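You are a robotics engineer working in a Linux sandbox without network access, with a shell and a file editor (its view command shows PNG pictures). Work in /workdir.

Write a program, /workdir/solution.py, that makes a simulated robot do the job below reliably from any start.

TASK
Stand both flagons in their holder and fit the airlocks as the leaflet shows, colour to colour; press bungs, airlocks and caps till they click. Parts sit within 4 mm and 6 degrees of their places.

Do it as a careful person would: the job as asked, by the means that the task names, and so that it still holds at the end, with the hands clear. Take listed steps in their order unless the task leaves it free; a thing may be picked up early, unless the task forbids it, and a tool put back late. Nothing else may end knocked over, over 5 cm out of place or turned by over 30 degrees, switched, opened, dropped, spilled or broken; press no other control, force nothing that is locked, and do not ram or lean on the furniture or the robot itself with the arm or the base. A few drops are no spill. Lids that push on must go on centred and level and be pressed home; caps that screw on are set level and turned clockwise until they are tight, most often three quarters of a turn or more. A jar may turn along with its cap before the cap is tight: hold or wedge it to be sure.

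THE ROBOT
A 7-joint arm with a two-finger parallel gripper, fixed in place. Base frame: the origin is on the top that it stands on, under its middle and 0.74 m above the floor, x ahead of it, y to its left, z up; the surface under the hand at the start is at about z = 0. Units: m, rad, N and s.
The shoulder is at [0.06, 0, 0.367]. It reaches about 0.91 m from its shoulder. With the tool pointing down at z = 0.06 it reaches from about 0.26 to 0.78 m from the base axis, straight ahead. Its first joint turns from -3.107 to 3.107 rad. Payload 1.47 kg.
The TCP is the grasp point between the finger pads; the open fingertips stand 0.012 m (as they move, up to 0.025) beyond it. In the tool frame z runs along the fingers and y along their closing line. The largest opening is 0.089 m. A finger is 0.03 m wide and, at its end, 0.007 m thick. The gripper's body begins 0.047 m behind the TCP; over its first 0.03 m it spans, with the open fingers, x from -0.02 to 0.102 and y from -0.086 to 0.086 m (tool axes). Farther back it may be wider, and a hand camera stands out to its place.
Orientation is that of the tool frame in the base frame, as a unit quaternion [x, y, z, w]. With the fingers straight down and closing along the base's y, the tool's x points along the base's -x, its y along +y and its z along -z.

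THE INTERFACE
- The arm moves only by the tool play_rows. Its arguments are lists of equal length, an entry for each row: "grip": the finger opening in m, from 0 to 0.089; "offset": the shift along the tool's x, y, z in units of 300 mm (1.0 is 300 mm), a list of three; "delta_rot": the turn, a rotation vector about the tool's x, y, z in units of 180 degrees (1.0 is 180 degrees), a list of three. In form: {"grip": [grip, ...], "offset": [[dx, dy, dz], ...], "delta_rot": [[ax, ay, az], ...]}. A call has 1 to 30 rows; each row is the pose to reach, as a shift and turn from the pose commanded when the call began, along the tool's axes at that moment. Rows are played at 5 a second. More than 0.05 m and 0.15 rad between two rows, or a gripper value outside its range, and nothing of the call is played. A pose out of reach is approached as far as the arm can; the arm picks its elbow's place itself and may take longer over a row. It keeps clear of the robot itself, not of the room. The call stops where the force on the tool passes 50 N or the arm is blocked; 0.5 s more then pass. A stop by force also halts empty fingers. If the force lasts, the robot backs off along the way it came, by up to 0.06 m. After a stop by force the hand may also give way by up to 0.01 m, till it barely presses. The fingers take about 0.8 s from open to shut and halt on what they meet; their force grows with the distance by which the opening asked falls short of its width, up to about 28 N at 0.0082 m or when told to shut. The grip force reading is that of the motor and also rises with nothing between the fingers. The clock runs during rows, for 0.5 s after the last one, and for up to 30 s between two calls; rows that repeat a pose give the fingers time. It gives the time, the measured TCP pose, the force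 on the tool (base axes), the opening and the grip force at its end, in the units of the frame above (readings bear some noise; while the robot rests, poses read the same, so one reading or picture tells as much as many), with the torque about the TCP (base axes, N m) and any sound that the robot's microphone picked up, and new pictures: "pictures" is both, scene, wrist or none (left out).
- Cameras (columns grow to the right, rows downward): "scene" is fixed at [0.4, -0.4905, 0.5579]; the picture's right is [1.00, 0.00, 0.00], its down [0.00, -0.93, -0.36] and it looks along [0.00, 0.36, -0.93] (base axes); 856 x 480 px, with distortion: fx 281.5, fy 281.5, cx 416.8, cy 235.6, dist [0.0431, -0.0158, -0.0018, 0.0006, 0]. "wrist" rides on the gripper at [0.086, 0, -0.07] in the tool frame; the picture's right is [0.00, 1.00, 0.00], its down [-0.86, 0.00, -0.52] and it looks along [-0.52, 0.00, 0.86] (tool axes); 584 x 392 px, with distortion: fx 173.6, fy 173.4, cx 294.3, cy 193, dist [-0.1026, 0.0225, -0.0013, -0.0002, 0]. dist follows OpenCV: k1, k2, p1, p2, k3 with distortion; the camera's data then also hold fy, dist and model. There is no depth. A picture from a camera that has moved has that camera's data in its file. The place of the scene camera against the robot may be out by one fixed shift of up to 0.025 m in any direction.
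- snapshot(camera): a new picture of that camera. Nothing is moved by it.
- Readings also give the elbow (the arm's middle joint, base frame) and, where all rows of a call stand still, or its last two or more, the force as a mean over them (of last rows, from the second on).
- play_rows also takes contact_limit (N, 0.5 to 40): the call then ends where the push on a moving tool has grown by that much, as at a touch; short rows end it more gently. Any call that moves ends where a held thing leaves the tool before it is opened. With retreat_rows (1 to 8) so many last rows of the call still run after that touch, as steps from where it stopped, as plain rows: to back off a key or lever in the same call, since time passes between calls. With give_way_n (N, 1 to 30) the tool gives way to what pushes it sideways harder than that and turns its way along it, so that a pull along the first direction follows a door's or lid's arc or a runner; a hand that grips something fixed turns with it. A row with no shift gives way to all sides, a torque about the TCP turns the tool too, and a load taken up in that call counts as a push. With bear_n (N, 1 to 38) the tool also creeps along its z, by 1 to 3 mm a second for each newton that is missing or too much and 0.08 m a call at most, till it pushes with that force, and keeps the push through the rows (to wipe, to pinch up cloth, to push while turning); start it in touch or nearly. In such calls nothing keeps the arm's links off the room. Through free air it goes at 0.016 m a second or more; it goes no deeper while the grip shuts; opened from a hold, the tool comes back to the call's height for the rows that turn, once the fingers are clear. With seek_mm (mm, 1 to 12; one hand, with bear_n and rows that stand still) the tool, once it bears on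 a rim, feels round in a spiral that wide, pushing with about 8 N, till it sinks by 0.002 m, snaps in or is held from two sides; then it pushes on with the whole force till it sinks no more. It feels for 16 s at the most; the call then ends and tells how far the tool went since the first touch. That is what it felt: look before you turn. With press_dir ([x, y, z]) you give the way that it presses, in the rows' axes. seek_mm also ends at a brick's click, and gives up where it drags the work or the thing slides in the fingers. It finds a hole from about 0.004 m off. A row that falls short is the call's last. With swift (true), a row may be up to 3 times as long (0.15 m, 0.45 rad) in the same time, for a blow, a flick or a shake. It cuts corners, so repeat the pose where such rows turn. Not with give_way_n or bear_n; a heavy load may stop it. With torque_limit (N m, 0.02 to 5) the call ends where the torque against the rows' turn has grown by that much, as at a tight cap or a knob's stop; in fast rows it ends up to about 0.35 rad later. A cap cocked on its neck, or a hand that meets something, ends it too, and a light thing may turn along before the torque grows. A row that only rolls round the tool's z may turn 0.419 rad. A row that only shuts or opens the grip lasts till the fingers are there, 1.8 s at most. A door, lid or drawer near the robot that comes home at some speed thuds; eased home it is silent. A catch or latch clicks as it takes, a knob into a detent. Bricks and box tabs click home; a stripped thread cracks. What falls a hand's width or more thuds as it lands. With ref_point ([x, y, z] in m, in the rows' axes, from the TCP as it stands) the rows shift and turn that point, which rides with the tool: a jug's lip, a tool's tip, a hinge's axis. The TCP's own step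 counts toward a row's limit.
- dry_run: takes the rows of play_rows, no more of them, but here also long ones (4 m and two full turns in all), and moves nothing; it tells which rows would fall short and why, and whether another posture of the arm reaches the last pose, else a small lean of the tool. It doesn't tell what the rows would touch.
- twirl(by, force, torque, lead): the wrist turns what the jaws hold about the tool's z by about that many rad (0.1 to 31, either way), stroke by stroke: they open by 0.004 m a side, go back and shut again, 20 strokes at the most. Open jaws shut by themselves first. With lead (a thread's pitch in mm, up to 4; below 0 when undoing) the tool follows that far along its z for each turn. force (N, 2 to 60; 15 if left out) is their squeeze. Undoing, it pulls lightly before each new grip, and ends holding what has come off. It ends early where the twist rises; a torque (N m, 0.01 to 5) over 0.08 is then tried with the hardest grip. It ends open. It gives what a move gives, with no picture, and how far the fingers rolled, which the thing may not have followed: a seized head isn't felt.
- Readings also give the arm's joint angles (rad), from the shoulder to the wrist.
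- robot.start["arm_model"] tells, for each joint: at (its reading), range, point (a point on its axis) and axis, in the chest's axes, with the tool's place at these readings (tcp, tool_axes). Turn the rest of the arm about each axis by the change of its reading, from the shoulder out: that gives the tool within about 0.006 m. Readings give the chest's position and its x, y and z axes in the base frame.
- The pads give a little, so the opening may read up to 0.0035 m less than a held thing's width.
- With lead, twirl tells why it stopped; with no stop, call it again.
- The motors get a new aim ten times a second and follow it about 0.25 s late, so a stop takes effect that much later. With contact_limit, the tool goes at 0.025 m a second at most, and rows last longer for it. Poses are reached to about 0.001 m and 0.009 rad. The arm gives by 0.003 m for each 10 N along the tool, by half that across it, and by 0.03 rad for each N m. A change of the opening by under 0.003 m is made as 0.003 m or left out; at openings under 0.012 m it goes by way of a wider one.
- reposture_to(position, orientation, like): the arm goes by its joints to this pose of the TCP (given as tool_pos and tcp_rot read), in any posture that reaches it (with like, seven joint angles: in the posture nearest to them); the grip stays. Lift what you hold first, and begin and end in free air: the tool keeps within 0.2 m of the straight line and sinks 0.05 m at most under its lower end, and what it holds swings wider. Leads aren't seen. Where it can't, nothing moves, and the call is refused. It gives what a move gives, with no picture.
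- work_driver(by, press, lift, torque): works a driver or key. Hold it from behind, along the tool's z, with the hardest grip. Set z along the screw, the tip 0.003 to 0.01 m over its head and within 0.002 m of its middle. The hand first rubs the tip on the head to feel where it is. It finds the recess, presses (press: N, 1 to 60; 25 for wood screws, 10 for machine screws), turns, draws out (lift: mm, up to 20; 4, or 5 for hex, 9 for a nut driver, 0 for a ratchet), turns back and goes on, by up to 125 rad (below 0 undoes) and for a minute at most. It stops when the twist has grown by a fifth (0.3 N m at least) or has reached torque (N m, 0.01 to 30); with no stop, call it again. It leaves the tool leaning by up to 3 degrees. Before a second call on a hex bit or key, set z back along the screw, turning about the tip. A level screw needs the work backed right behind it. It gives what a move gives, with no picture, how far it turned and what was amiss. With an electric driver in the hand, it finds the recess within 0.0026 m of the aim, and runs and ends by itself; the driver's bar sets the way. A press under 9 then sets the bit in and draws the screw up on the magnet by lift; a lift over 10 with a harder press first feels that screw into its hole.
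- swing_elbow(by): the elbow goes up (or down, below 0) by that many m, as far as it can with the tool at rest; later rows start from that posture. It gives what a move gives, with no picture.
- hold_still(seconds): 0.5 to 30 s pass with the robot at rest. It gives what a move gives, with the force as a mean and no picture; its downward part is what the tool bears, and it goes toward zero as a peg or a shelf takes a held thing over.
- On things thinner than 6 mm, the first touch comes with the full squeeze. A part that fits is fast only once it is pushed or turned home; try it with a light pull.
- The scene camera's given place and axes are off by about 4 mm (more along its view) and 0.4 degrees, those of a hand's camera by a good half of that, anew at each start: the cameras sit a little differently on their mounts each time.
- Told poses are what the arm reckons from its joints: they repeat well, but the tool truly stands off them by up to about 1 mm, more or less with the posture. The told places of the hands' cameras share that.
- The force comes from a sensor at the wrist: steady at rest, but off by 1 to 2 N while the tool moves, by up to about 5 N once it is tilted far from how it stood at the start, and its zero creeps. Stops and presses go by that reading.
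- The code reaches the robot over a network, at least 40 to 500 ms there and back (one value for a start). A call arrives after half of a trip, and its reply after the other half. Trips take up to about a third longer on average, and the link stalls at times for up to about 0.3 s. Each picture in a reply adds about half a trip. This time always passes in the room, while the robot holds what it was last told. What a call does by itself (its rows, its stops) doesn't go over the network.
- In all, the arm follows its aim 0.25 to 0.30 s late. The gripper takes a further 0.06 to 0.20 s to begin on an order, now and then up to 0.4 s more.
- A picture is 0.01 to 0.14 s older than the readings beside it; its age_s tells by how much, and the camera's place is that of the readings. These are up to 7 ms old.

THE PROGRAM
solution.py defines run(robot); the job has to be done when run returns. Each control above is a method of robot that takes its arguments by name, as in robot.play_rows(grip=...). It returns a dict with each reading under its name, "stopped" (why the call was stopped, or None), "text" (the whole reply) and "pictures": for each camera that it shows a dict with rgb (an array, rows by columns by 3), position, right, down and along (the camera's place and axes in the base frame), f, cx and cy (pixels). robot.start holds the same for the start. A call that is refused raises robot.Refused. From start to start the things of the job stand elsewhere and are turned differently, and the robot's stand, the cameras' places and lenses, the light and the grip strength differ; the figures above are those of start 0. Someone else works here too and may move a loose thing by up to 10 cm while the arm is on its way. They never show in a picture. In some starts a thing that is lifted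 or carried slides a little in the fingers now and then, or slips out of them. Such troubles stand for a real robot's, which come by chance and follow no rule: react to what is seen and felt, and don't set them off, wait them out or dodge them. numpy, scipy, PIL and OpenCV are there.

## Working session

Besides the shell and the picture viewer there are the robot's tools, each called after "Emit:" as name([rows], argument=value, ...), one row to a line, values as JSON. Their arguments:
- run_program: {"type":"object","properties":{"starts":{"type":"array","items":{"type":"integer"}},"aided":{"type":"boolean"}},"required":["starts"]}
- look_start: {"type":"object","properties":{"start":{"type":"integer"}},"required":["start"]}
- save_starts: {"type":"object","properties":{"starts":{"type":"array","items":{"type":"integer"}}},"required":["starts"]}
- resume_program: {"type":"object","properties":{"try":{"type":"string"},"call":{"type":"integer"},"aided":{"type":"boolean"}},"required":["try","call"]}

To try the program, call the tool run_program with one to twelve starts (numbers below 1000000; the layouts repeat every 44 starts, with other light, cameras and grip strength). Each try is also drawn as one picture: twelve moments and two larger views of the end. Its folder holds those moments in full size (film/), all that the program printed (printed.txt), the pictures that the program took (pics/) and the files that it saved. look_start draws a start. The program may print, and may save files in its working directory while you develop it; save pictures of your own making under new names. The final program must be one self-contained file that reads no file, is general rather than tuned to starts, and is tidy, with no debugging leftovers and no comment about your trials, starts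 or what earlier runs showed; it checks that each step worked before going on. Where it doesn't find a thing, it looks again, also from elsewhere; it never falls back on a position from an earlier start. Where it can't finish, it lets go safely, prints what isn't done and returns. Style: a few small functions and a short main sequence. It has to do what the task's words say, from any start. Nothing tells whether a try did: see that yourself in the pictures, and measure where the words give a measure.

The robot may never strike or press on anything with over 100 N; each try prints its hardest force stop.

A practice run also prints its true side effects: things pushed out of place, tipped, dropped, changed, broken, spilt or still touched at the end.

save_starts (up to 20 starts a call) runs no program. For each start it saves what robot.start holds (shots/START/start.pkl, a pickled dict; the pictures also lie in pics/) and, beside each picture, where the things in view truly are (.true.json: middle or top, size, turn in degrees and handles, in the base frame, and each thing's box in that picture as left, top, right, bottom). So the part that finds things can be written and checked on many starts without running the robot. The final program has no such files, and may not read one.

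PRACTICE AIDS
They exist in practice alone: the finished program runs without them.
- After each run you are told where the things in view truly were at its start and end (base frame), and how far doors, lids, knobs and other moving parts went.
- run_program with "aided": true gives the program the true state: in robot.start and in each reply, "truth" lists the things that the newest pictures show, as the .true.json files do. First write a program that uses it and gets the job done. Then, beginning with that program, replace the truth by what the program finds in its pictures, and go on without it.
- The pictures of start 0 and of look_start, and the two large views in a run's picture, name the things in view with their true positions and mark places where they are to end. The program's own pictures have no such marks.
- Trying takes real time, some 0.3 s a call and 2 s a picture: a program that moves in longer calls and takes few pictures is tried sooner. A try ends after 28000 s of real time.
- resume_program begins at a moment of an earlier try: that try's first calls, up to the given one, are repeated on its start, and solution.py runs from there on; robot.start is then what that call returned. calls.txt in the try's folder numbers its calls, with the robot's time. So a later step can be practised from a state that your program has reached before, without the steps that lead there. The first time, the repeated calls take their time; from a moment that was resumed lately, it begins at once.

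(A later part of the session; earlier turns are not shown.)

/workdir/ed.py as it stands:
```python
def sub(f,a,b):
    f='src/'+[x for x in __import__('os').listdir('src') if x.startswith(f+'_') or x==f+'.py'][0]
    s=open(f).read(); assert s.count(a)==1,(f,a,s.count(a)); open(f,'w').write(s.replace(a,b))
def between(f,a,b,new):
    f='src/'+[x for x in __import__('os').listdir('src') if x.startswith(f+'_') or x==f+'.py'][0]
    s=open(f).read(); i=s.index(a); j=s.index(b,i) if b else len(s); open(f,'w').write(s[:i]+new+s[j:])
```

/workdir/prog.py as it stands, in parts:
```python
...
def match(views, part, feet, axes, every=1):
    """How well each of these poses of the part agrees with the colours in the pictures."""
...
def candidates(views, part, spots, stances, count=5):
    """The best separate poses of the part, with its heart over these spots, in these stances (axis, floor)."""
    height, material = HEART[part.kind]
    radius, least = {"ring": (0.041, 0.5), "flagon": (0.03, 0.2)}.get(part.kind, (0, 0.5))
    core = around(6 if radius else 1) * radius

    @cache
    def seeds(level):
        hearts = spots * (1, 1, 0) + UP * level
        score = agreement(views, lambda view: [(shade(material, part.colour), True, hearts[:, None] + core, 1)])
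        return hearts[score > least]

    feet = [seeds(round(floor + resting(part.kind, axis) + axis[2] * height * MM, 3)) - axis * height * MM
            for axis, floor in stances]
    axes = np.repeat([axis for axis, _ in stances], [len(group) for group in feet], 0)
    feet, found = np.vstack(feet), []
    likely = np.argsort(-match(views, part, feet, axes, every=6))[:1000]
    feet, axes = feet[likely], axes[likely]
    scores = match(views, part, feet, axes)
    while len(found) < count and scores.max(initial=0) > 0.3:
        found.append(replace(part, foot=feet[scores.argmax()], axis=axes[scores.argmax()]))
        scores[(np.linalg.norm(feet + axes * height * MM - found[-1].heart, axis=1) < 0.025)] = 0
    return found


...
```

```bash
cd /workdir; cat src/g_hand.py src/z_main.py
```

```text
# ---------------------------------------------------------------- taking and putting

# Where the pads may sit on each part: from height, to height, and the width there. The spare holds only move it.
HOLDS = {"flagon": [(0.108, 0.135, 0.040)], "bung": [(0.016, 0.027, 0.037)], "cap": [(0.002, 0.011, 0.041)],
         "airlock": [(0.040, 0.074, 0.034), (0.054, 0.074, 0.034)], "bell": [(0.024, 0.032, 0.022)]}
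SPARE_HOLDS = {"bell": [(0.006, 0.026, 0.022)], "airlock": [(-0.004, 0.031, 0.014), (0.025, 0.074, 0.034)]}
BELLY = 0.035, 0.085, 0.072
HOVER = 0.09


@dataclass
class Grip:
    """A way to hold a part: where, how far the hand leans off its axis, which way round, and how wide it opens."""
    low: float
    width: float
    lean: float
    inset: float
    flip: int
    play: float
    manner: str = "from the top"

    def poses(self, part, sides):
        """Tool positions and rotations for a hand that comes from each of these sides."""
        sides = unit(sides - np.outer(sides @ part.axis, part.axis))
        if self.manner == "by both ends":
            return (part.at(self.low) + sides * (fingertip(self.width) - 0.006) + np.cross(part.axis, sides) * self.inset,
                    tool_frames(-sides, np.tile(self.flip * part.axis, (len(sides), 1))))
        if self.manner == "from the foot":
            part = part.reversed()
        pointing = -part.axis * np.cos(self.lean) - sides * np.sin(self.lean)
        edge = sides * np.cos(self.lean) - part.axis * np.sin(self.lean)
        tips = part.at(self.low) - sides * self.inset - edge * 0.015
        return tips - pointing * fingertip(self.width), tool_frames(pointing, self.flip * np.cross(part.axis, sides))

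    def load(self, part, side):
        """The part in the tool frame, once it is held."""
        position, rotation = (item[0] for item in self.poses(part, side[None]))
        return part.moved(-position @ rotation, rotation.T)


def grips(part, goal):
    """The grips that suit both the part's pose and its goal, each with a cost."""
    holds = HOLDS[part.kind] + SPARE_HOLDS.get(part.kind, []) * goal.lies
    if part.kind == "flagon" and part.lies:
        holds = [BELLY]
    if part.stands:
        leans = (52, 45, 60, 75, 90) if goal.lies else (0, 15, 30, 45, 60, 75)
    elif not part.lies:
        leans = (128, 135, 120) * goal.lies
    elif goal.lies:
        leans = (90, 75, 105, 60, 120, 45, 135)
        for flip, inset in product((1, -1), (0, 0.006, -0.006)) if part.kind == "airlock" else ():
            yield 5 + 2 * bool(inset), Grip(part.length / 2, part.length, 0, inset, flip, WIDE - part.length, "by both ends")
    else:
        leans = (60, 75, 90) if part.kind == "flagon" else (60, 45, 75, 90)
    for (rank, (low, high, width)), (order, lean) in product(enumerate(holds), enumerate(np.radians(leans))):
        if low < 0 and not (part.lies and order == 0):
            continue
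        manner = "from the foot" if lean > 1.6 else "from the top"
        if lean > 1.6:
            low, high, lean = max(part.length - high, 0.002), part.length - low, np.pi - lean
        inset = 0.015 * (lean * 4 / np.pi - 1)
        if part.lies or goal.lies:
            inset = min(inset, width / 2 - 0.003 - 0.03 * np.cos(lean))
        if low + max(-inset, 0) * np.tan(lean) < high - 0.003:
            for flip, play in product((1, -1) if lean else (1,), (0.022, 0.010)):
                yield rank + order + 2 * (play < 0.02), Grip(low, width, lean, inset, flip, min(play, WIDE - width), manner)


def placings(load, goal):
    """Tool positions and rotations that bring the load to the goal, from every side that suits the goal."""
    first = swing(load.axis, goal.axis + 1e-9)
    if goal.lies:
        rotations = np.stack([basis(goal.axis, UP).T @ basis(load.axis, -UP)])
    else:
        rotations = turn(np.outer(np.arange(24) * np.pi / 12, goal.axis)) @ first
    return goal.foot - rotations @ load.foot, rotations


def rate_placings(cell, load, goals, gaps, **options):
    return cell.rate(*joined(placings(load, goal) for goal in goals), gaps, **options)


def choose_grip(cell, part, goals, gone=(), extra=()):
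    """The best grip for taking the part to one of the goals, the sides it may come from, and postures over them."""
    rolls = np.array([0, 0.2, -0.2, 0.4, -0.4, 0.6, -0.6, 0.85, -0.85])
    sides = unit(UP + np.outer(rolls, np.cross(UP, part.axis))) if part.lies else around(48)
    best, least = None, np.inf
    for bias, grip in sorted(grips(part, goals[0]), key=lambda entry: entry[0]):
        if bias + 1 >= least:
            break
        gaps = [grip.width, grip.width + grip.play]
        joints, cost = cell.rate(*grip.poses(part, sides), gaps, (0, 0.03, HOVER), ignore=[part, *gone], extra=extra)
        cost += 5 * abs(rolls) if part.lies else 0
        if bias + cost.min() < least:
            total = bias + cost.min() + rate_placings(cell, grip.load(part, sides[0]), goals, gaps[:1], heights=(0, 0.05),
                                                      ignore=[part, *gone, *cell.stack(part.colour)])[1].min()
            if total < least:
                best, least = (grip, sides, joints, cost), total
    return best


def close_in(cell, part, grip, side):
    """Come down on the part in stages, checking each time where it is."""
    arm = cell.arm
    for height in (0.035, 0):
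        others = [np.vstack(other.hoops()) for other in cell.others(part) if other.top[2] > part.heart[2] + 0.04]
        views, guesses = [cell.look().without(others)], [replace(part), replace(part)]
        scores = [refine(views, guess, LYING if part.lies else STANDING, roam) for guess, roam in zip(guesses, (False, True))]
        moves = np.linalg.norm([guess.heart - part.heart for guess in guesses], axis=1)
        seen, score, move = max(zip(guesses, scores, moves), key=lambda entry: entry[1] - 40 * entry[2])
        if move > (0.012 if score > 1 else 0.003 if score > 0.35 else -1):
            raise Trouble(f"the {part} is not where it was")
        part.foot, part.axis = seen.foot, seen.axis
        position, rotation = (item[0] for item in grip.poses(part, side[None]))
        if arm.shift(position + away(rotation) * height - arm.position, 0.005, rotation @ arm.rotation.T, contact_limit=6):
            raise Trouble(f"the fingers met something by the {part}")


def pick(cell, part, goals):
    """Take the part in a grip that lets it be put at one of the goals."""
    arm, choice, cell.target = cell.arm, choose_grip(cell, part, goals), part
    if not choice:
        raise Trouble(f"there is no room to take the {part}")
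    grip, sides, joints, cost = choice
    arm.grip(grip.width + grip.play)
    side = sides[cell.travel(joints, cost)]
    close_in(cell, part, grip, side)
    arm.grip(0)
    if not -0.007 < arm.gap - grip.width < 0.003:
        arm.grip(grip.width + grip.play)
        raise Trouble(f"the fingers did not close on the {part}")
    cell.held, part.foot, arm.clicked = grip.load(part, side), None, False
    if stopped := arm.shift(away(arm.rotation) * 0.05, 0.01):
        raise Trouble(f"the {part} did not come up ({stopped})")


def load_pose(cell):
    return cell.held.moved(cell.arm.position, cell.arm.rotation)


def sight_mouth(cell, view):
    """Correct by sight the place of what the load goes into."""
    base = cell.base(cell.held)
    seen = replace(base)
    if (cell.held.kind != "airlock" and align([view.without([np.vstack(load_pose(cell).hoops())])], [seen], STANDING) > 0.25
            and np.linalg.norm(seen.foot - base.foot) < 0.004):
        base.foot = seen.foot


def sight_load(cell, view):
    """Check by sight whether the part has slid down in the fingers."""
    arm, load = cell.arm, load_pose(cell)
    guesses = [replace(load, foot=load.foot - UP * slide) for slide in (0, 0.005, 0.01)]
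    shares = [align([view], [guess], (FIXED, FIXED, 0.005, FIXED, FIXED, FIXED)) for guess in guesses]
    if max(shares) > 0.25:
        cell.held = guesses[np.argmax(shares + np.array([0.08, 0, 0]))].moved(-arm.position @ arm.rotation, arm.rotation.T)


def bring(cell, foot, axis, **options):
    """Move the load's foot to this point, and turn it onto this axis."""
    arm, load = cell.arm, load_pose(cell)
    rotation = swing(load.axis, axis)
    return arm.shift(foot - rotation @ (load.foot - arm.position) - arm.position, 0.004, rotation, **options)


def release(cell):
    """Let go of the part where it is, and draw the hand up clear of it."""
    arm, part, load = cell.arm, cell.target, load_pose(cell)
    arm.grip(arm.gap + 0.004)
    arm.grip(arm.opening + 0.010)
    part.foot, part.axis, cell.held = load.foot, load.axis, None
    lowest = (arm.position + np.vstack(finger_blocks(arm.gap)) @ arm.rotation.T)[:, 2].min()
    arm.shift(UP * max(np.vstack(load.hoops())[:, 2].max() + 0.015 - lowest, 0.05), 0.01)


def awkwardness(cell, part, spots):
    """A cost for each spot, which is low on a bare stretch of table within easy reach."""
    spots = spots * (1, 1, 0)
    room = np.min([thing.distance(spots + 0.015 * UP) for thing in cell.things(part)]
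                  + [np.linalg.norm(spots - ring.foot, axis=1) - 0.08 for ring in cell.rings.values()], 0)
    return (10 * ramp(room, 0.11, 0) + 15 * ramp(abs(np.linalg.norm(spots, axis=1) - 0.48), 0.12, 0.39)
            + cell.setbacks * cell.luck.random(len(spots)))


def free_places(cell, part, near):
    """Groups of poses for the part on the handiest spot near this point: standing if it can, and lying."""
    spots = cell.spots((-0.4, 0.4), (-0.18, 0.16), 0.02)
    spot = spots[np.argmin(awkwardness(cell, part, spots) + 3 * np.linalg.norm(spots - near, axis=1))]
    return [[replace(part, foot=spot - axis * (1, 1, 0) * part.length / 2 + UP * resting(part.kind, axis), axis=axis)
             for axis in axes] for axes in [[UP]] * (part.kind != "airlock") + [around(12)]]


def put_down(cell):
    """Set the held part down on a bare stretch of table, turned so that it can be taken from there to its seat."""
    arm, part, choices = cell.arm, cell.target, []
    for goals in free_places(cell, part, arm.position):
        joints, cost = rate_placings(cell, cell.held, goals, [arm.gap + 0.014], heights=(0, 0.06))
        if np.isfinite(cost).any():
            choices.append((joints, cost + [5 * goal.lies + 30 * (not choose_grip(cell, goal, [cell.seat(part)]))
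                                            for goal in goals]))
    if not choices:
        raise Trouble(f"there is no room to put the {part} down")
    cell.travel(*joined(choices))
    arm.shift(-UP * 0.07, 0.002, contact_limit=3)
    release(cell)


def let_in(cell, part):
    """Lower the load into its mouth. Where it catches on the rim, lean on it lightly, then feel round for the way in."""
    arm, rise = cell.arm, MOUTH[part.kind] - SEAT[part.kind]
    depth = HOLDS["bell"][0][0] if part.kind == "bell" else rise + 0.001
    inside = MOUTH[part.kind] - depth * (0.75 if part.kind == "bell" else 0.5)
    arm.shift(-UP * (depth + 0.004), 0.0005, contact_limit=3 if part.kind == "flagon" else 2)
    for feeling in () if part.kind == "bell" else ({}, {"seek_mm": 2}, {"seek_mm": 6}):
        if load_pose(cell).foot[2] > inside and arm.gap > EMPTY:
            arm.stay(10, bear_n=3, press_dir=(-UP @ arm.rotation).tolist(), **feeling)
    if load_pose(cell).foot[2] > inside:
        raise Trouble(f"the {part} did not go in")


def insert(cell, part):
    """Carry the held part over its mouth, line it up by sight, and let it in."""
    arm, rise = cell.arm, MOUTH[part.kind] - SEAT[part.kind]
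    cell.travel(*rate_placings(cell, cell.held, [cell.seat(part)], [arm.gap + 0.014], heights=(0, rise + 0.035),
                               ignore=cell.stack(part.colour)))
    view = cell.look()
    sight_load(cell, view)
    sight_mouth(cell, view)
    if bring(cell, cell.seat(part).at(rise + 0.004), UP, contact_limit=5):
        raise Trouble(f"the {part} met something on its way in")
    let_in(cell, part)
    release(cell)


def inspect(cell, part):
    if not shows_seated(cell, part, [cell.look()]):
        raise Trouble(f"the {part} does not sit in its place")


def poise(cell, point, gap, leans, way=0 * UP, **options):
    """Hover so that the fingertips can come down on the point and go on this way. Returns the TCP's offset from it."""
    touches = [Grip(0, gap, lean, -0.015 * (not lean), flip, 0) for lean, flip in product(leans, (1, -1))]
    positions, rotations = joined(touch.poses(Part("spot", "", point, UP), around(24)) for touch in touches)
    cost = 9 * (rotations[:, 2, 2] > -0.999)
    for share in (1, 0.5, 0) if way.any() else (0,):
        joints, more = cell.rate(positions + share * way, rotations, [gap, cell.arm.gap], (0, 0.04), **options)
        cost = cost + more
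    return positions[cell.travel(joints, cost)] - point


def ways_out(cell, part):
    """Short free ways along the table on which the part does not roll, the best ones first."""
    sides = around(32)[abs(around(32) @ part.axis) > 0.7] if part.lies else around(16)
    ways = np.vstack([sides * length for length in (0.03, 0.06, 0.1)])
    swept = np.vstack(part.hoops()) + ways[:, None, None] * np.linspace(0.2, 1, 9)[:, None, None]
    ways = ways[np.min([thing.distance(swept).min((1, 2)) for thing in cell.things(part)], 0) > -0.004]
    cost = awkwardness(cell, part, part.heart + ways) - 10 * abs(unit(ways) @ part.axis)
    ways, goals = ways[cost.argsort()[:6]], free_places(cell, part, part.heart)[0]
    return sorted(ways, key=lambda way: not choose_grip(cell, replace(part, foot=part.foot + way), goals, [part]))


def nudge(cell, part):
    """Push a part that no grip suits into the open with the shut fingertips: from behind, or else by its top."""
    arm, hoops, cell.target = cell.arm, np.vstack(part.hoops()), part
    crown = np.r_[part.heart[:2], hoops[:, 2].max() - 0.002]
    upper = hoops[hoops[:, 2] > crown[2] - 0.006] - crown
    arm.grip(0)
    for behind, way in product((1, 0), [] if part.kind == "flagon" and part.stands else ways_out(cell, part)):
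        point = crown + behind * (unit(way) * ((upper @ unit(way)).min() - 0.018) - 0.006 * UP)
        way = way + behind * 0.008 * unit(way)
        with suppress(Trouble):
            aim = point + poise(cell, point, 0, (0, 0.4, 0.8), way, ignore=[part])
            arm.shift(aim - arm.position, 0.002, contact_limit=8)
            arm.shift(way, 0.004, contact_limit=12)
            part.foot = part.foot + (arm.position - aim) * (1, 1, 0)
            return arm.shift(UP * 0.05, 0.01)
    raise Trouble(f"there is no room to take the {part}")


def press(cell, part):
    """Push on the part's top with the fingertips till it clicks, holding the hand against the arm's outward give."""
    arm, gap = cell.arm, 0.022
    offset = poise(cell, cell.seat(part).top, gap, (0, 0.3), ignore=cell.stack(part.colour) + [part])
    inspect(cell, part)
    arm.grip(gap)
    aim = part.top + offset
    arm.shift(aim + UP * 0.006 - arm.position, 0.008, contact_limit=6)
    arm.stay(2)
    rest, push, asked = arm.force[2], 0, np.zeros(3)
    while not arm.clicked and push < 46 and arm.position[2] > aim[2] - 0.005:
        down = UP + 0.3 * unit(aim * (1, 1, 0)) * (push > 2)
        step = 0.7 * (aim - arm.position) * (1, 1, 0) - down * (0.0025 if push < 35 else 0.0015)
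        asked += step
        if arm.shift(step, 0.001):
            break
        push = arm.force[2] - rest
    arm.shift(-asked, 0.002)
    arm.shift(UP * 0.04, 0.01)
    if not arm.clicked:
        raise Trouble(f"the {part} did not click")


# ---------------------------------------------------------------- the job

def set_aside(cell, part):
    """Move the part, or first a neighbour that hems it in, to a bare stretch of table."""
    near = sorted((other for other in cell.others(part) if other not in cell.done and other.distance(part.heart) < 0.12),
                  key=lambda other: other.distance(part.heart))
    own = free_places(cell, part, part.heart)
    for count, mover in enumerate([part, *near]):
        if any(choose_grip(cell, part, goals, near[:count]) for goals in own):
            for goals in free_places(cell, mover, mover.heart):
                if choose_grip(cell, mover, goals):
                    pick(cell, mover, goals)
                    put_down(cell)
                    return search(cell, mover)
    nudge(cell, part)
    search(cell, part)


def make_room(cell, part):
    """Move the part aside if it is in the flagons' way, or could not be taken once they stand."""
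    towers = [replace(ring, kind="tower") for ring in cell.rings.values()]
    if part.foot is None:
        search(cell, part)
    for _ in range(3):
        if (np.linalg.norm(part.heart - cell.centre) > 0.25
                or choose_grip(cell, part, [cell.seat(part)], cell.parts[:cell.parts.index(part)], towers)):
            return
        set_aside(cell, part)


def fetch(cell, part):
    """Take the part in a grip that lets it be fitted, moving it or its neighbours first if need be."""
    if part.foot is None:
        search(cell, part)
    for _ in range(3):
        if choose_grip(cell, part, [cell.seat(part)]):
            break
        set_aside(cell, part)
    pick(cell, part, [cell.seat(part)])


def fit(cell, part):
    cell.target = part
    if not cell.seated(part):
        fetch(cell, part)
        insert(cell, part)
    if part.kind in ("bung", "airlock", "cap") and not cell.arm.clicked:
        press(cell, part)
    inspect(cell, part)
    cell.done.append(part)


def let_go(cell):
    """Empty the hand gently, and draw it up."""
    arm = cell.arm
    arm.shift(away(arm.rotation) * 0.05, 0.01)
    if cell.held and arm.gap > EMPTY:
        put_down(cell)
    elif cell.held:
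        release(cell)


def persist(cell, step, *parts):
    """Carry out the step. After a setback, let go, find the part in question, and try again."""
    for cell.setbacks in range(8):
        try:
            if cell.setbacks:
                let_go(cell)
                if cell.target not in [None, *cell.done]:
                    search(cell, cell.target)
            return step(cell, *parts)
        except (Trouble, cell.arm.robot.Refused) as trouble:
            print(f"Setback: {trouble}.")
    raise Trouble("too many setbacks")


def run(robot):
    cell = Cell(robot)
    try:
        persist(cell, survey)
        for part in cell.parts[2:]:
            persist(cell, make_room, part)
        for part in cell.parts:
            persist(cell, fit, part)
        print("Both flagons stand in the holder with their airlocks fitted.")
    except Trouble as trouble:
        print(f"Stopped after {trouble}. Not done:", ", ".join(str(part) for part in cell.parts if part not in cell.done))
    with suppress(Trouble, robot.Refused):
        let_go(cell)
```

```bash
cd /workdir; cat src/dev.py build.sh logs.py t_stock.py sm.py; cat runs/037_start70/calls.txt; ls runs/037_start70/pics; head -40 runs/031_start70/calls.txt
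```

```text
import pickle as _pk, time as _tm, sys as _sys
np.set_printoptions(precision=1,suppress=True,linewidth=200)
_LOG=[]; _TR=[]; _S={}
def _tags(n=3,skip=2):
    f=_sys._getframe(skip); tag=[]
    while f and len(tag)<n:
        if not f.f_code.co_name.startswith(('_','<')): tag.append(f.f_code.co_name)
        f=f.f_back
    return tag
def _say(*a): _TR.append(' '.join(str(x) for x in a))
def _truth(r):
    t=r.get('truth') or []; return t.get('things',t) if isinstance(t,dict) else t
_LEN=dict(flagon=.135,bung=.027,airlock=.074,bell=.032,cap=.011)
def _err(p):
    X=[x for x in _S.get('truth',[]) if x['name'].split()[-1]==p.kind and (p.kind=='bell' or (x['name'][0]=='r')==(p.colour=='red'))]
    if not X: return ''
    c=p.at(_LEN[p.kind]/2); x=min(X,key=lambda x:np.linalg.norm(c-x['centre'])); return f"err {(c-x['centre'])*1e3} truetilt {x['tilt']}"
_look=Cell.look
def _look2(self):
    v=_look(self); r=self.arm.reply; _S['truth']=_truth(r); _S['cell']=self
    ok,png=cv2.imencode('.png',v.picture['rgb'],[cv2.IMWRITE_PNG_COMPRESSION,1])
    _say('LOOK',len(_LOG),*_tags(2))
    _LOG.append(dict(pic={k:x for k,x in v.picture.items() if k!='rgb'},png=png,p=self.arm.position,R=self.arm.rotation,gap=self.arm.gap,q=self.arm.joints,truth=r.get('truth'),t=r['time_s'],mount=self.mount.copy(),table=self.table,tag=_tags(),
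        held=self.held and dict(vars(self.held)),parts=[{k:copy(x) for k,x in vars(p).items()} for p in self.parts],done=[self.parts.index(p) for p in self.done],centre=self.centre,frame=self.frame,furniture=dict(self.furniture) and {k:dict(vars(x)) for k,x in self.furniture.items()}))
    return v
Cell.look=_look2
_call=Arm.call
def _call2(self,control,**k):
    _S['n']=_S.get('n',0)+1
    try: s=_call(self,control,**k)
    except self.robot.Refused as e:
        _say(' ',_S['n'],*_tags(3),'REFUSED',str(e)[:60],np.round(k.get('like',0),2).tolist(),np.round(self.joints,2).tolist()); raise
    if 'pictures' not in k:
        extra=[l for l in self.reply['text'].splitlines() if any(w in l for w in ('heard','went since','sank','short'))]
        _say(' ',_S['n'],*_tags(2),'p',self.position*1e3,'F',self.force,'gap %.1f'%(self.gap*1e3),s or '',*extra,*([np.round(self.joints,2).tolist()] if 'like' in k else []))
    return s
Arm.call=_call2
def _wrap(name,show):
    f=globals()[name]
    def _g(*a,**k):
        try: r=f(*a,**k)
        except Trouble as t:
            _say('!!',name,t); raise
        m=show(r,*a)
        if m: _say(name,m)
        return r
    globals()[name]=_g
_wrap('refine',lambda r,views,p,*a: (len(views)<5 or r>1) and f'{p} n{len(views)} {r:.1f} foot {p.foot*1e3} tilt {np.degrees(np.arccos(np.clip(p.axis[2],-1,1))):.1f} {_err(p)}')
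_wrap('choose_grip',lambda r,cell,p,*a: f'{p} '+(f'lean {np.degrees(r[0].lean):.0f} flip {r[0].flip} low {r[0].low} play {r[0].play} cost {r[3].min():.1f}' if r else 'none'))
_wrap('sight_load',lambda r,cell,*a: f'{load_pose(cell).foot*1e3} {load_pose(cell).axis*57.3} {_err(load_pose(cell))}')
for _n in ('pick','insert','press','nudge'): _wrap(_n,lambda r,cell,p,*a: f'{p} ok')
for _n in ('inspect','search'): _wrap(_n,lambda r,cell,p,*a: f'{p} ok {p.foot*1e3} {p.axis} {_err(p)}')
_wrap('align',lambda r,views,P,*a: _tags(1,3)[0] in ('shows_seated','sight_mouth','find_on_stack') and f'{P[0]} {r:.2f} {P[0].foot*1e3}')
_wrap('put_down',lambda r,cell: 'ok')
_wrap('fit',lambda *a: None)
_wrap('hollowness',lambda r,*a: '%.2f'%r)
_wrap('lightness',lambda r,*a: _tags(1,3)[0]=='shows_seated' and '%.2f %.2f'%(np.median(r),np.percentile(r,20)))
_wrap('sight_mouth',lambda r,cell,*a: f'{cell.base(cell.held).foot*1e3} {_err(cell.base(cell.held)) if cell.held.kind!="flagon" else ""}')
_run=run
def run(robot):
    _LOG.clear(); _TR.clear(); _S.clear(); t=_tm.time(); c=_tm.process_time()
    try: _run(robot)
    finally:
        _say('real %.0f cpu %.0f'%(_tm.time()-t,_tm.process_time()-c))
        _pk.dump(_LOG,open('log.pkl','wb')); open('trace.txt','w').write('\n'.join(_TR)+'\n')
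#!/bin/sh
cd /workdir; cat src/[a-z]_*.py > prog.py
if [ "$1" = final ]; then cp prog.py solution.py; elif [ -n "$1" ]; then cat prog.py src/$1.py src/dev.py > solution.py; else cat prog.py src/dev.py > solution.py; fi
python3 -c "import solution"
import pickle,glob,cv2,numpy as np
import prog
from prog import *
from mont import mont
np.set_printoptions(precision=3,suppress=True,linewidth=200)
def load(run,start):
    return pickle.load(open(f'runs/{run:03d}_start{start}/log.pkl','rb'))
def starts(run): return sorted(int(f.split('start')[1].split('/')[0]) for f in glob.glob(f'runs/{run:03d}_start*/log.pkl'))
def view(d,mount=None):
    v=View(dict(d['pic'],rgb=cv2.imdecode(d['png'],1)),d['table'],d['mount'] if mount is None else mount)
    v=v.without([d['p']+b@d['R'].T for b in finger_blocks(d['gap'])]); v.shown[int(v.picture['cy'])+100:]=0
    return v
LEN=dict(flagon=.135,bung=.027,airlock=.074,bell=.032,cap=.011)
def truths(L):
    T={}
    for d in L:
        t=d['truth'] or []; t=t.get('things',t) if isinstance(t,dict) else t
        for x in t:
            n=x['name']; k=n.split()[-1]; c='red' if n[0]=='r' else 'yellow'
            T[(k,c if k!='bell' else tuple(x['centre']))]=x
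    return T
def true_of(T,p):
    c=p.at(LEN[p.kind]/2); X=[x for (k,col),x in T.items() if k==p.kind and (k=='bell' or col==p.colour)]
    if not X: return None,np.full(3,np.nan)
    x=min(X,key=lambda x:np.linalg.norm(c-x['centre'])); return x,(c-x['centre'])*1e3
def crop(v,parts,c,half=50,S=400,mask=True):
    u,w=v.pixels(c); k=S/(2*half); A=np.array([[k,0,S/2-k*u],[0,k,S/2-k*w]])
    im=v.picture['rgb'].copy()
    if mask: im[v.shown==0]=im[v.shown==0]//2+np.uint8([0,40,40])
    im=cv2.warpAffine(im,A,(S,S),flags=cv2.INTER_CUBIC)[:,:,::-1].copy()
    for p in parts:
        for x,y in v.pixels(p.foot+outline(p,v.camera()[0])[0]): cv2.circle(im,(int((k*(x-u)+S/2)*16),int((k*(y-w)+S/2)*16)),12,(255,255,0),-1,cv2.LINE_AA,4)
    return im
def rings_of(d):
    return [Part('ring',c,d['centre']+d['frame']@[s*.062,0,.012],UP) for c,s in zip(COLOURS,(-1,1))]
def cell_at(run,s,i):
    from fake import Fake
    L=load(run,s); d=L[i]; r=Fake(s%44); cell=Cell(r); r.arm=cell.arm; cell.table=d['table']; cell.mount=d['mount']
    cell.set_holder(*rings_of(d)); cell.parts=[Part(**p) for p in d['parts']]; cell.done=[cell.parts[k] for k in d['done']]
    for k,x in d['furniture'].items():
        if 'tree' in x: o=Clutter.__new__(Clutter); o.tree=x['tree']
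        else: o=Box(**x)
        cell.furniture[k]=o
    cell.held=d['held'] and Part(**d['held'])
    r.r=dict(r.r,tool_pos=d['p'],tcp_rot=Rotation.from_matrix(d['R']).as_quat(),finger_gap=d['gap'],**{'joint angles':d['q']}); cell.arm.reply=r.r
    return cell,L
"t_stock.py run [starts]: redo take_stock on logged survey views; prints errors"
from logs import *
import sys,time
run=int(sys.argv[1])
for s in map(int,sys.argv[2:]) if sys.argv[2:] else starts(run):
    L=load(run,s); I=[i for i,d in enumerate(L[:14]) if d['tag'][2]=='overview']; cell,L=cell_at(run,s,I[-1]+1)
    V=[view(L[i],cell.mount) for i in I]; T=truths(L[:I[-1]+1]); cell.done=[]
    for p in cell.parts: p.foot=None
    t=time.time(); take_stock(cell,V); o=[]
    for p in cell.parts:
        if p.foot is None: o.append(f'MISSING {p}'); continue
        x,e=true_of(T,p); tilt=np.degrees(np.arccos(p.axis[2]))
        o.append('%.0f'%np.linalg.norm(e)+('' if x and abs(tilt-x['tilt'])<8 else f'TILT({p})'))
    print(s,'%.0fs'%(time.time()-t),*o,flush=True)
"sm.py run [start..]: summary of setbacks and end state"
from logs import *
import sys,re
run=int(sys.argv[1])
for s in map(int,sys.argv[2:]) if sys.argv[2:] else starts(run):
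    D=f'runs/{run:03d}_start{s}/'; tr=open(D+'trace.txt').read().splitlines(); L=load(run,s)
    print('==',s,tr[-1],'looks',len(L),'seeks',sum('went since' in l or 'let_in' in l and 'stay' in l for l in tr),'aside',sum(l.startswith('put_down') for l in tr),'snapF',[int(float(re.search(r'F \[.*\s(\S+?)\s*\] gap',l)[1])) for l in tr if 'snap' in l])
    for l in open(D+'printed.txt').read().splitlines():
        if not l.startswith('Both'): print('  ',l[:150])
    T={}
    for d in L:
        for x in d['truth'] or []:
            if x['centre'][2]>.07 and d['centre'] is not None and np.linalg.norm((x['centre']-d['centre'])[:2])<.08 and x['name'].split()[-1] in LEN: T[x['name'].split()[-1],(x['centre']-d['centre'])@d['frame'][:,0]>0]=x
    for side in (False,True):
        if ('flagon',side) in T: f=np.array(T['flagon',side]['centre']); print('   ',*['%s %.0f/%d/%.0f'%(k[:3],np.linalg.norm((T[k,side]['centre']-f)[:2])*1e3,T[k,side]['tilt'],T[k,side]['centre'][2]*1e3) for k in LEN if (k,side) in T])
1 1.2 s play_rows
2 2.1 s play_rows
3 4.6 s reposture_to
4 6.5 s reposture_to
5 8.3 s reposture_to
6 9.2 s play_rows
7 11.2 s reposture_to
8 13.2 s reposture_to
9 15.1 s reposture_to
10 15.9 s play_rows
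11 17.3 s reposture_to
12 19.4 s reposture_to
13 21.0 s play_rows
14 22.6 s reposture_to
15 24.7 s reposture_to
16 26.4 s play_rows
17 28.8 s reposture_to
18 29.6 s play_rows
19 31.6 s reposture_to
20 33.3 s reposture_to
21 34.1 s play_rows
22 35.6 s reposture_to
23 37.2 s reposture_to
24 38.0 s play_rows
25 40.2 s reposture_to
26 41.1 s play_rows
000_scene.json
000_scene.png
000_wrist.json
000_wrist.png
002_wrist.json
002_wrist.png
007_wrist.json
007_wrist.png
012_wrist.json
012_wrist.png
016_wrist.json
016_wrist.png
020_wrist.json
020_wrist.png
022_wrist.json
022_wrist.png
026_wrist.json
026_wrist.png
030_wrist.json
030_wrist.png
032_wrist.json
032_wrist.png
1 1.2 s play_rows
2 2.1 s play_rows
3 4.7 s reposture_to
4 6.5 s reposture_to
5 8.4 s reposture_to
6 9.2 s play_rows
7 11.4 s reposture_to
8 13.3 s reposture_to
9 15.2 s reposture_to
10 16.0 s play_rows
11 17.4 s reposture_to
12 18.7 s reposture_to
13 19.5 s play_rows
14 21.0 s reposture_to
15 22.2 s reposture_to
16 23.1 s play_rows
17 25.6 s reposture_to
18 26.4 s play_rows
19 28.3 s reposture_to
20 30.1 s reposture_to
21 30.9 s play_rows
22 32.4 s reposture_to
23 33.8 s reposture_to
24 34.7 s play_rows
25 36.9 s reposture_to
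26 37.7 s play_rows
27 69.4 s play_rows
28 71.7 s reposture_to
29 72.5 s play_rows
30 75.8 s play_rows
31 76.7 s play_rows
32 79.2 s play_rows
33 80.6 s play_rows
34 82.2 s play_rows
35 85.8 s reposture_to
36 87.1 s reposture_to
37 93.2 s play_rows
38 94.5 s play_rows
39 95.7 s play_rows
40 97.3 s play_rows
```

```bash
cd /workdir; timeout 500 python3 sm.py 37
```

```text
== 63 real 979 cpu 71 looks 59 seeks 2 aside 0 snapF [15, 16, 32, 1, 15, 23]
   Setback: the yellow airlock did not click.
    fla 0/0/80 bun 0/0/147 air 0/0/177 bel 1/0/196 cap 0/0/212
    fla 0/0/80 bun 0/0/147 air 0/0/177 bel 1/0/196 cap 0/0/212
== 84 real 1308 cpu 128 looks 89 seeks 7 aside 4 snapF [20, 23, 23, 19, 26, 18]
   Setback: the yellow bell is not where it was.
    fla 0/0/80 bun 0/0/147 air 0/0/177 bel 0/0/196 cap 0/0/212
    fla 0/0/80 bun 0/0/147 air 0/0/177 bel 1/0/196 cap 0/0/212
== 87 real 1001 cpu 87 looks 60 seeks 5 aside 1 snapF [23, 19, 21, 19, 14, 25]
    fla 0/0/80 bun 0/0/147 air 0/0/177 bel 1/0/196 cap 0/0/212
    fla 0/0/80 bun 0/0/147 air 0/0/177 bel 1/0/196 cap 0/0/212
== 88 real 950 cpu 73 looks 60 seeks 5 aside 0 snapF [23, 1, 16, 23, 24, 29]
   Setback: the red flagon is not where it was.
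    fla 0/0/80 bun 0/0/147 air 0/0/177 bel 0/0/196 cap 0/0/212
    fla 0/0/80 bun 0/0/147 air 0/0/177 bel 1/0/196 cap 0/0/212
== 95 real 1110 cpu 91 looks 69 seeks 6 aside 2 snapF [22, 23, 26, 25, 15, 28]
   Setback: the red cap did not go in.
    fla 0/0/80 bun 0/0/147 air 0/0/177 bel 1/0/196 cap 0/0/212
    fla 0/0/80 bun 0/0/147 air 0/0/177 bel 4/0/196 cap 0/0/212
== 101 real 1149 cpu 110 looks 81 seeks 2 aside 2 snapF [21, 24, 31, 21, 21, 20]
   Setback: the red bung did not come up (stopped in row 5: the held thing left the tool; the commanded pose is now the measured one).
   Setback: the yellow airlock did not click.
   Setback: the yellow airlock did not click.
    fla 0/0/80 bun 0/0/147 air 0/0/177 bel 2/0/196 cap 0/0/212
    fla 0/0/80 bun 0/0/147 air 0/0/177 bel 1/0/196 cap 0/0/212
== 111 real 1109 cpu 95 looks 60 seeks 2 aside 1 snapF [28, 23, 25, 19, 16, 21]
    fla 0/0/80 bun 0/0/147 air 0/0/177 bel 1/0/196 cap 0/0/212
    fla 0/0/80 bun 0/0/147 air 0/0/177 bel 1/0/196 cap 0/0/212
== 112 real 1005 cpu 94 looks 66 seeks 4 aside 2 snapF [22, 2, 32, 19, 15, 28]
    fla 0/0/80 bun 0/0/147 air 0/0/177 bel 0/0/196 cap 0/0/212
    fla 0/0/80 bun 0/0/147 air 0/0/177 bel 1/0/196 cap 0/0/212
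== 115 real 966 cpu 71 looks 55 seeks 5 aside 0 snapF [20, 20, 21, 17, 22, 22]
    fla 0/0/80 bun 0/0/147 air 0/0/177 bel 0/0/196 cap 0/0/212
    fla 0/0/80 bun 0/0/147 air 0/0/177 bel 1/0/196 cap 0/0/212
== 118 real 1200 cpu 114 looks 78 seeks 7 aside 2 snapF [22, 28, 23, 21, 18, 13]
   Setback: the arm was stopped on its way (the held thing left the tool; the commanded pose is now the measured one).
   Setback: the red cap is not where it was.
    fla 0/0/80 bun 0/0/147 air 0/0/177 bel 1/0/196 cap 0/0/212
    fla 0/0/80 bun 0/0/147 air 0/0/177 bel 1/0/196 cap 0/0/212
== 130 real 1021 cpu 94 looks 61 seeks 6 aside 1 snapF [22, 20, 26, 23, 19, 26]
    fla 0/0/80 bun 0/0/147 air 0/0/177 bel 2/0/196 cap 0/0/212
    fla 0/0/80 bun 0/0/147 air 0/0/177 bel 1/0/196 cap 0/0/212
```

```bash
cd /workdir; cat > e1.py <<'E'
from ed import *
sub('b','''    likely = np.argsort(-match(views, part, feet, axes, every=6))[:1000]
''','''    batches = np.array_split(np.arange(len(feet)), len(feet) // 5000 + 1)
    likely = np.argsort(-np.concatenate([match(views, part, feet[batch], axes[batch], 6) for batch in batches]))[:1000]
''')
E
python3 e1.py; ./build.sh; timeout 500 python3 t_mem.py 31 70 | head -9
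```

```text
rss 260.552
ring_pair 52 MB 0.3s rss 299.44
calibrate 4 MB 2.1s rss 299.44
leaflets 2 MB 0.5s rss 299.44
red flagon 47 MB 4.4s rss 299.44
yellow flagon 21 MB 3.4s rss 299.44
red airlock 78 MB 8.8s rss 322.98
yellow airlock 26 MB 8.0s rss 322.98
red bung 47 MB 3.5s rss 322.98Traceback (most recent call last):
  File "/workdir/t_mem.py", line 15, in <module>
    m(str(p),lambda: locate(cell,p,V,cell.spots((-0.7, 0.55), (-0.36, 0.4), 0.006),thorough=len(sys.argv)>3))
    ~^^^^^^^^^^^^^^^^^^^^^^^^^^^^^^^^^^^^^^^^^^^^^^^^^^^^^^^^^^^^^^^^^^^^^^^^^^^^^^^^^^^^^^^^^^^^^^^^^^^^^^^^
  File "/workdir/t_mem.py", line 10, in m
    tracemalloc.reset_peak(); t=time.time(); r=f(); print(name,'%.0f MB %.1fs'%(tracemalloc.get_traced_memory()[1]/1e6,time.time()-t),'rss',resource.getrusage(0).ru_maxrss/1e3,flush=True); return r
                                                    ~~~~~^^^^^^^^^^^^^^^^^^^^^^^^^^^^^^^^^^^^^^^^^^^^^^^^^^^^^^^^^^^^^^^^^^^^^^^^^^^^^^^^^^^^^^^^^^^^^^^^^^^^^^^^^^^^^^^^^^^^^^^^^^^^^^^^^^
BrokenPipeError: [Errno 32] Broken pipe
Exception ignored on flushing sys.stdout:
BrokenPipeError: [Errno 32] Broken pipe
```

```bash
cd /workdir; grep -n "did not click" runs/037_start63/trace.txt runs/037_start101/trace.txt; n=$(grep -n "!! press" runs/037_start63/trace.txt | head -1 | cut -d: -f1); sed -n "$((n-36)),$((n+50))p" runs/037_start63/trace.txt | cut -c1-150
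```

```text
runs/037_start63/trace.txt:256:!! press the yellow airlock did not click
runs/037_start63/trace.txt:257:!! fit the yellow airlock did not click
runs/037_start101/trace.txt:424:!! press the yellow airlock did not click
runs/037_start101/trace.txt:425:!! fit the yellow airlock did not click
runs/037_start101/trace.txt:459:!! press the yellow airlock did not click
runs/037_start101/trace.txt:460:!! fit the yellow airlock did not click
  137 shift pick p [   4.3 -588.6   77.6] F [-0.2  0.4 -0.4] gap 33.6 
pick yellow airlock ok
  138 reposture travel p [   3.3 -612.2  224.7] F [-0.1  0.2 -0.1] gap 33.6  [-1.61, 0.59, -0.08, 1.52, 0.05, 1.03, 0.83]
  139 reposture travel p [   4.1 -588.9  378.3] F [-0.2  0.3 -0.6] gap 33.6  [-1.58, 0.41, -0.12, 1.35, 0.05, 1.38, 0.83]
  140 reposture travel p [  46.7 -523.5  258.4] F [0.1 0.5 0.7] gap 33.1  [-1.33, 0.68, 0.0, 1.39, -0.57, 1.68, 1.66]
  141 reposture travel p [ 117.2 -521.   250.2] F [-1.1  1.3 -0.1] gap 33.1  [-0.96, 0.93, -0.06, 1.44, -1.11, 1.93, 2.44]
LOOK 29 insert fit
sight_load [ 106.8 -521.4  193.1] [-0.  -0.  57.3] err [-0.2  0.6 -2.9] truetilt 1
sight_mouth [ 107.2 -521.6  133. ] err [ 0.2  0.4 -0.5] truetilt 0
  143 shift bring p [ 118.2 -521.8  221. ] F [-1.2  0.4  0.2] gap 33.1 
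  144 shift let_in p [ 117.4 -521.5  196.1] F [-1.2  0.3  0.1] gap 33.1 
  145 stay grip p [ 118.5 -521.8  196.2] F [-0.8  0.8  0. ] gap 37.2 
  146 stay grip p [ 118.5 -521.8  196.2] F [-1.   0.4  0.3] gap 47.3 
  147 shift release p [ 118.2 -521.7  246. ] F [-1.   0.5  0.5] gap 47.3 
insert yellow airlock ok
  148 reposture travel p [ 118.  -522.   367.5] F [-0.9  0.5 -0.3] gap 47.3  [-0.98, 0.71, -0.02, 1.48, -1.2, 2.02, 2.28]
  149 reposture travel p [  82.  -492.4  287.3] F [-0.1  0.3  0.9] gap 47.3  [-1.17, 0.46, -0.09, 1.64, -0.57, 1.56, 2.21]
  150 reposture travel p [ 107.4 -527.   324.5] F [-0.2  0.5 -0.2] gap 47.3  [-1.39, 0.21, -0.1, 1.79, 0.02, 1.15, 2.17]
  151 reposture travel p [ 107.3 -521.5  279.2] F [-0.6  0.1  0.1] gap 47.3  [-1.37, 0.22, -0.11, 1.9, 0.02, 1.02, 2.17]
LOOK 30 inspect press
align yellow airlock 0.71 [ 108.2 -521.9  140. ]
inspect yellow airlock ok [ 108.2 -521.9  140. ] [0. 0. 1.] err [ 1.2  0.1 -1. ] truetilt 0
  153 stay grip p [ 107.2 -521.6  279.2] F [-0.4  0.  -0.1] gap 22.3 
  154 shift press p [ 108.7 -522.1  244.6] F [-0.2  0.1  0. ] gap 22.3 
  155 stay press p [ 108.7 -522.2  244.9] F [-0.3  0.   0.3] gap 22.3 
  156 shift press p [ 107.9 -521.8  241.9] F [-0.2  0.2  0. ] gap 22.3 
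  157 shift press p [ 108.1 -522.2  240.4] F [-0.4  0.   0.9] gap 22.3 
  158 shift press p [ 108.3 -522.3  240.3] F [-0.3  0.5  5.1] gap 22.3 
  159 shift press p [ 108.2 -522.6  240.3] F [0.1 0.8 7.9] gap 22.3 
  160 shift press p [ 108.3 -522.2  240.2] F [-0.2  0.6 11.5] gap 22.3 
  161 shift press p [ 108.4 -522.2  240.1] F [-0.6  1.2 14.5] gap 22.8 
  162 shift press p [ 108.7 -520.8  239.7] F [ 0.8  3.2 19. ] gap 22.8 
  163 shift press p [ 108.4 -521.2  239.8] F [ 0.8  2.8 20.6] gap 22.3 
  164 shift press p [ 108.2 -521.   240.5] F [-0.1  1.1  2.7] gap 19.2 stopped in row 3: the held thing left the tool; the commanded pose is now the m
  165 shift press p [ 109.7 -526.6  262.2] F [-0.2  0.4 -0.3] gap 22.3 
  166 shift press p [ 109.5 -525.7  302.2] F [-0.3  0.1 -0.6] gap 22.3 
!! press the yellow airlock did not click
!! fit the yellow airlock did not click
  167 shift let_go p [ 109.9 -526.   352.4] F [-0.5  0.3 -0.5] gap 22.3 
  168 reposture travel p [ 109.9 -525.   352.9] F [ 0.1  0.4 -0.1] gap 22.3  [-1.43, 0.18, -0.05, 1.75, 0.02, 1.21, 1.08]
  169 reposture travel p [ 109.6 -523.9  352.7] F [-0.3  0.1 -0.2] gap 22.3  [-1.47, 0.17, -0.01, 1.76, 0.01, 1.21, 0.0]
  170 reposture travel p [ 108.6 -522.7  352.6] F [-0.5 -0.1  0. ] gap 22.3  [-1.5, 0.17, 0.03, 1.76, -0.0, 1.21, -1.08]
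LOOK 31 look_at look_round
  172 reposture travel p [ 107.3 -521.3  351.8] F [-0.6  0.  -0.2] gap 22.3  [-1.4, 0.16, -0.09, 1.77, 0.01, 1.21, 0.08]
  173 reposture travel p [ 106.3 -521.1  352.3] F [-0.3  0.3 -0.1] gap 22.3  [-1.4, 0.16, -0.08, 1.77, 0.01, 1.21, 1.26]
  174 reposture travel p [ 105.8 -520.   352.9] F [-0.5  0.2  0.2] gap 22.3  [-1.39, 0.16, -0.1, 1.77, 0.02, 1.21, 2.43]
LOOK 32 look_at look_round
  176 reposture travel p [ 105.7 -521.3  353. ] F [-0.5  0.  -0.5] gap 22.3  [-1.41, 0.17, -0.08, 1.76, 0.01, 1.21, 1.65]
  177 reposture travel p [ 105.9 -523.4  353. ] F [-0.2  0.   0. ] gap 22.3  [-1.44, 0.17, -0.05, 1.76, 0.01, 1.22, 0.87]
LOOK 33 look_at look_round
refine yellow airlock n3 2.2 foot [ 107.  -521.8  142. ] tilt 0.2 err [-0.1  0.3  1. ] truetilt 0
refine yellow airlock n3 2.2 foot [ 106.9 -521.8  142.2] tilt 0.2 err [-0.1  0.3  1.2] truetilt 0
refine yellow airlock n3 2.2 foot [ 106.9 -521.8  142.5] tilt 0.1 err [-0.1  0.3  1.5] truetilt 0
align yellow airlock 0.66 [ 107.1 -521.6  140. ]
search yellow airlock ok [ 107.1 -521.6  140. ] [0. 0. 1.] err [ 0.1  0.4 -1. ] truetilt 0
  179 reposture travel p [ 107.3 -521.4  278.6] F [-0.1 -0.2 -0.2] gap 22.3  [-1.44, 0.22, -0.04, 1.91, 0.02, 1.01, 0.6]
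LOOK 34 inspect press
align yellow airlock 0.74 [ 107.4 -521.   140. ]
inspect yellow airlock ok [ 107.4 -521.   140. ] [0. 0. 1.] err [ 0.4  1.  -1. ] truetilt 0
  181 stay grip p [ 107.3 -521.5  279. ] F [-0.3 -0.2 -0.3] gap 22.3 
  182 shift press p [ 107.3 -520.7  244.7] F [-0.2 -0.3 -0.3] gap 22.3 
  183 stay press p [ 107.3 -520.8  244.9] F [-0.3 -0.4 -0.1] gap 22.3 
  184 shift press p [ 107.3 -520.9  242.8] F [-0.4 -0.1  0.1] gap 22.3 
  185 shift press p [ 107.4 -521.5  240.3] F [-0.5  0.1  1.1] gap 22.3 
  186 shift press p [ 107.5 -521.7  240.2] F [-0.6  0.5  5.2] gap 22.3 
  187 shift press p [ 107.3 -521.3  240.2] F [-0.2 -0.1  7.7] gap 22.3 
  188 shift press p [ 107.2 -521.5  240.1] F [-0.2  1.2 12.3] gap 22.8 
  189 shift press p [ 107.2 -521.3  240. ] F [-0.8  0.9 15.1] gap 22.8 
  190 shift press p [ 106.  -520.6  240.1] F [-1.5  2.4 19.6] gap 17.5 
  191 shift press p [ 106.5 -520.3  239.3] F [-2.7  2.3 21.6] gap 24.0 
  192 shift press p [ 106.6 -520.5  240. ] F [-2.8  3.6 25.6] gap 18.0 
  193 shift press p [ 106.7 -520.7  239.9] F [-3.3  4.8 29.9] gap 18.4 
  194 shift press p [ 106.5 -520.6  238.6] F [-4.1  6.5 32.1] gap 18.7  heard: snap
  195 shift press p [ 107.6 -520.2  242.5] F [-0.4  0.   0. ] gap 22.3 stopped in row 14: the held thing left the tool; the commanded pose is now the 
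  196 shift press p [ 108.  -520.1  282.6] F [-0.5 -0.3  0.2] gap 22.3 
press yellow airlock ok
LOOK 35 inspect fit
align yellow airlock 0.79 [ 107.  -520.7  140. ]
inspect yellow airlock ok [ 107.  -520.7  140. ] [0. 0. 1.] err [0.  1.3 0. ] truetilt 0
choose_grip red airlock lean 60 flip -1 low 0.04 play 0.022 cost 0.5
choose_grip red airlock lean 60 flip -1 low 0.04 play 0.022 cost 0.5
  198 stay grip p [ 107.9 -520.3  282.4] F [-0.3 -0.1  0. ] gap 56.4 
  199 reposture travel p [  57.5 -581.9  260.2] F [-0.6 -0.2 -0.6] gap 56.4  [-1.63, 0.4, -0.04, 1.74, 0.32, 0.98, -0.53]
  200 reposture travel p [ -23.2 -639.6  242.4] F [-1.1 -0.6 -0.8] gap 56.4  [-1.84, 0.59, -0.0, 1.56, 0.63, 0.96, -1.67]
  201 reposture travel p [ -24.3 -639.6  122.5] F [-1.4 -0.1 -1.1] gap 56.4  [-1.83, 0.79, 0.0, 1.57, 0.74, 0.78, -1.83]
LOOK 36 close_in pick
refine red airlock n1 4.4 foot [  31.9 -672.4   17. ] tilt 89.5 err [-1.1  0.1  0.3] truetilt 90
```

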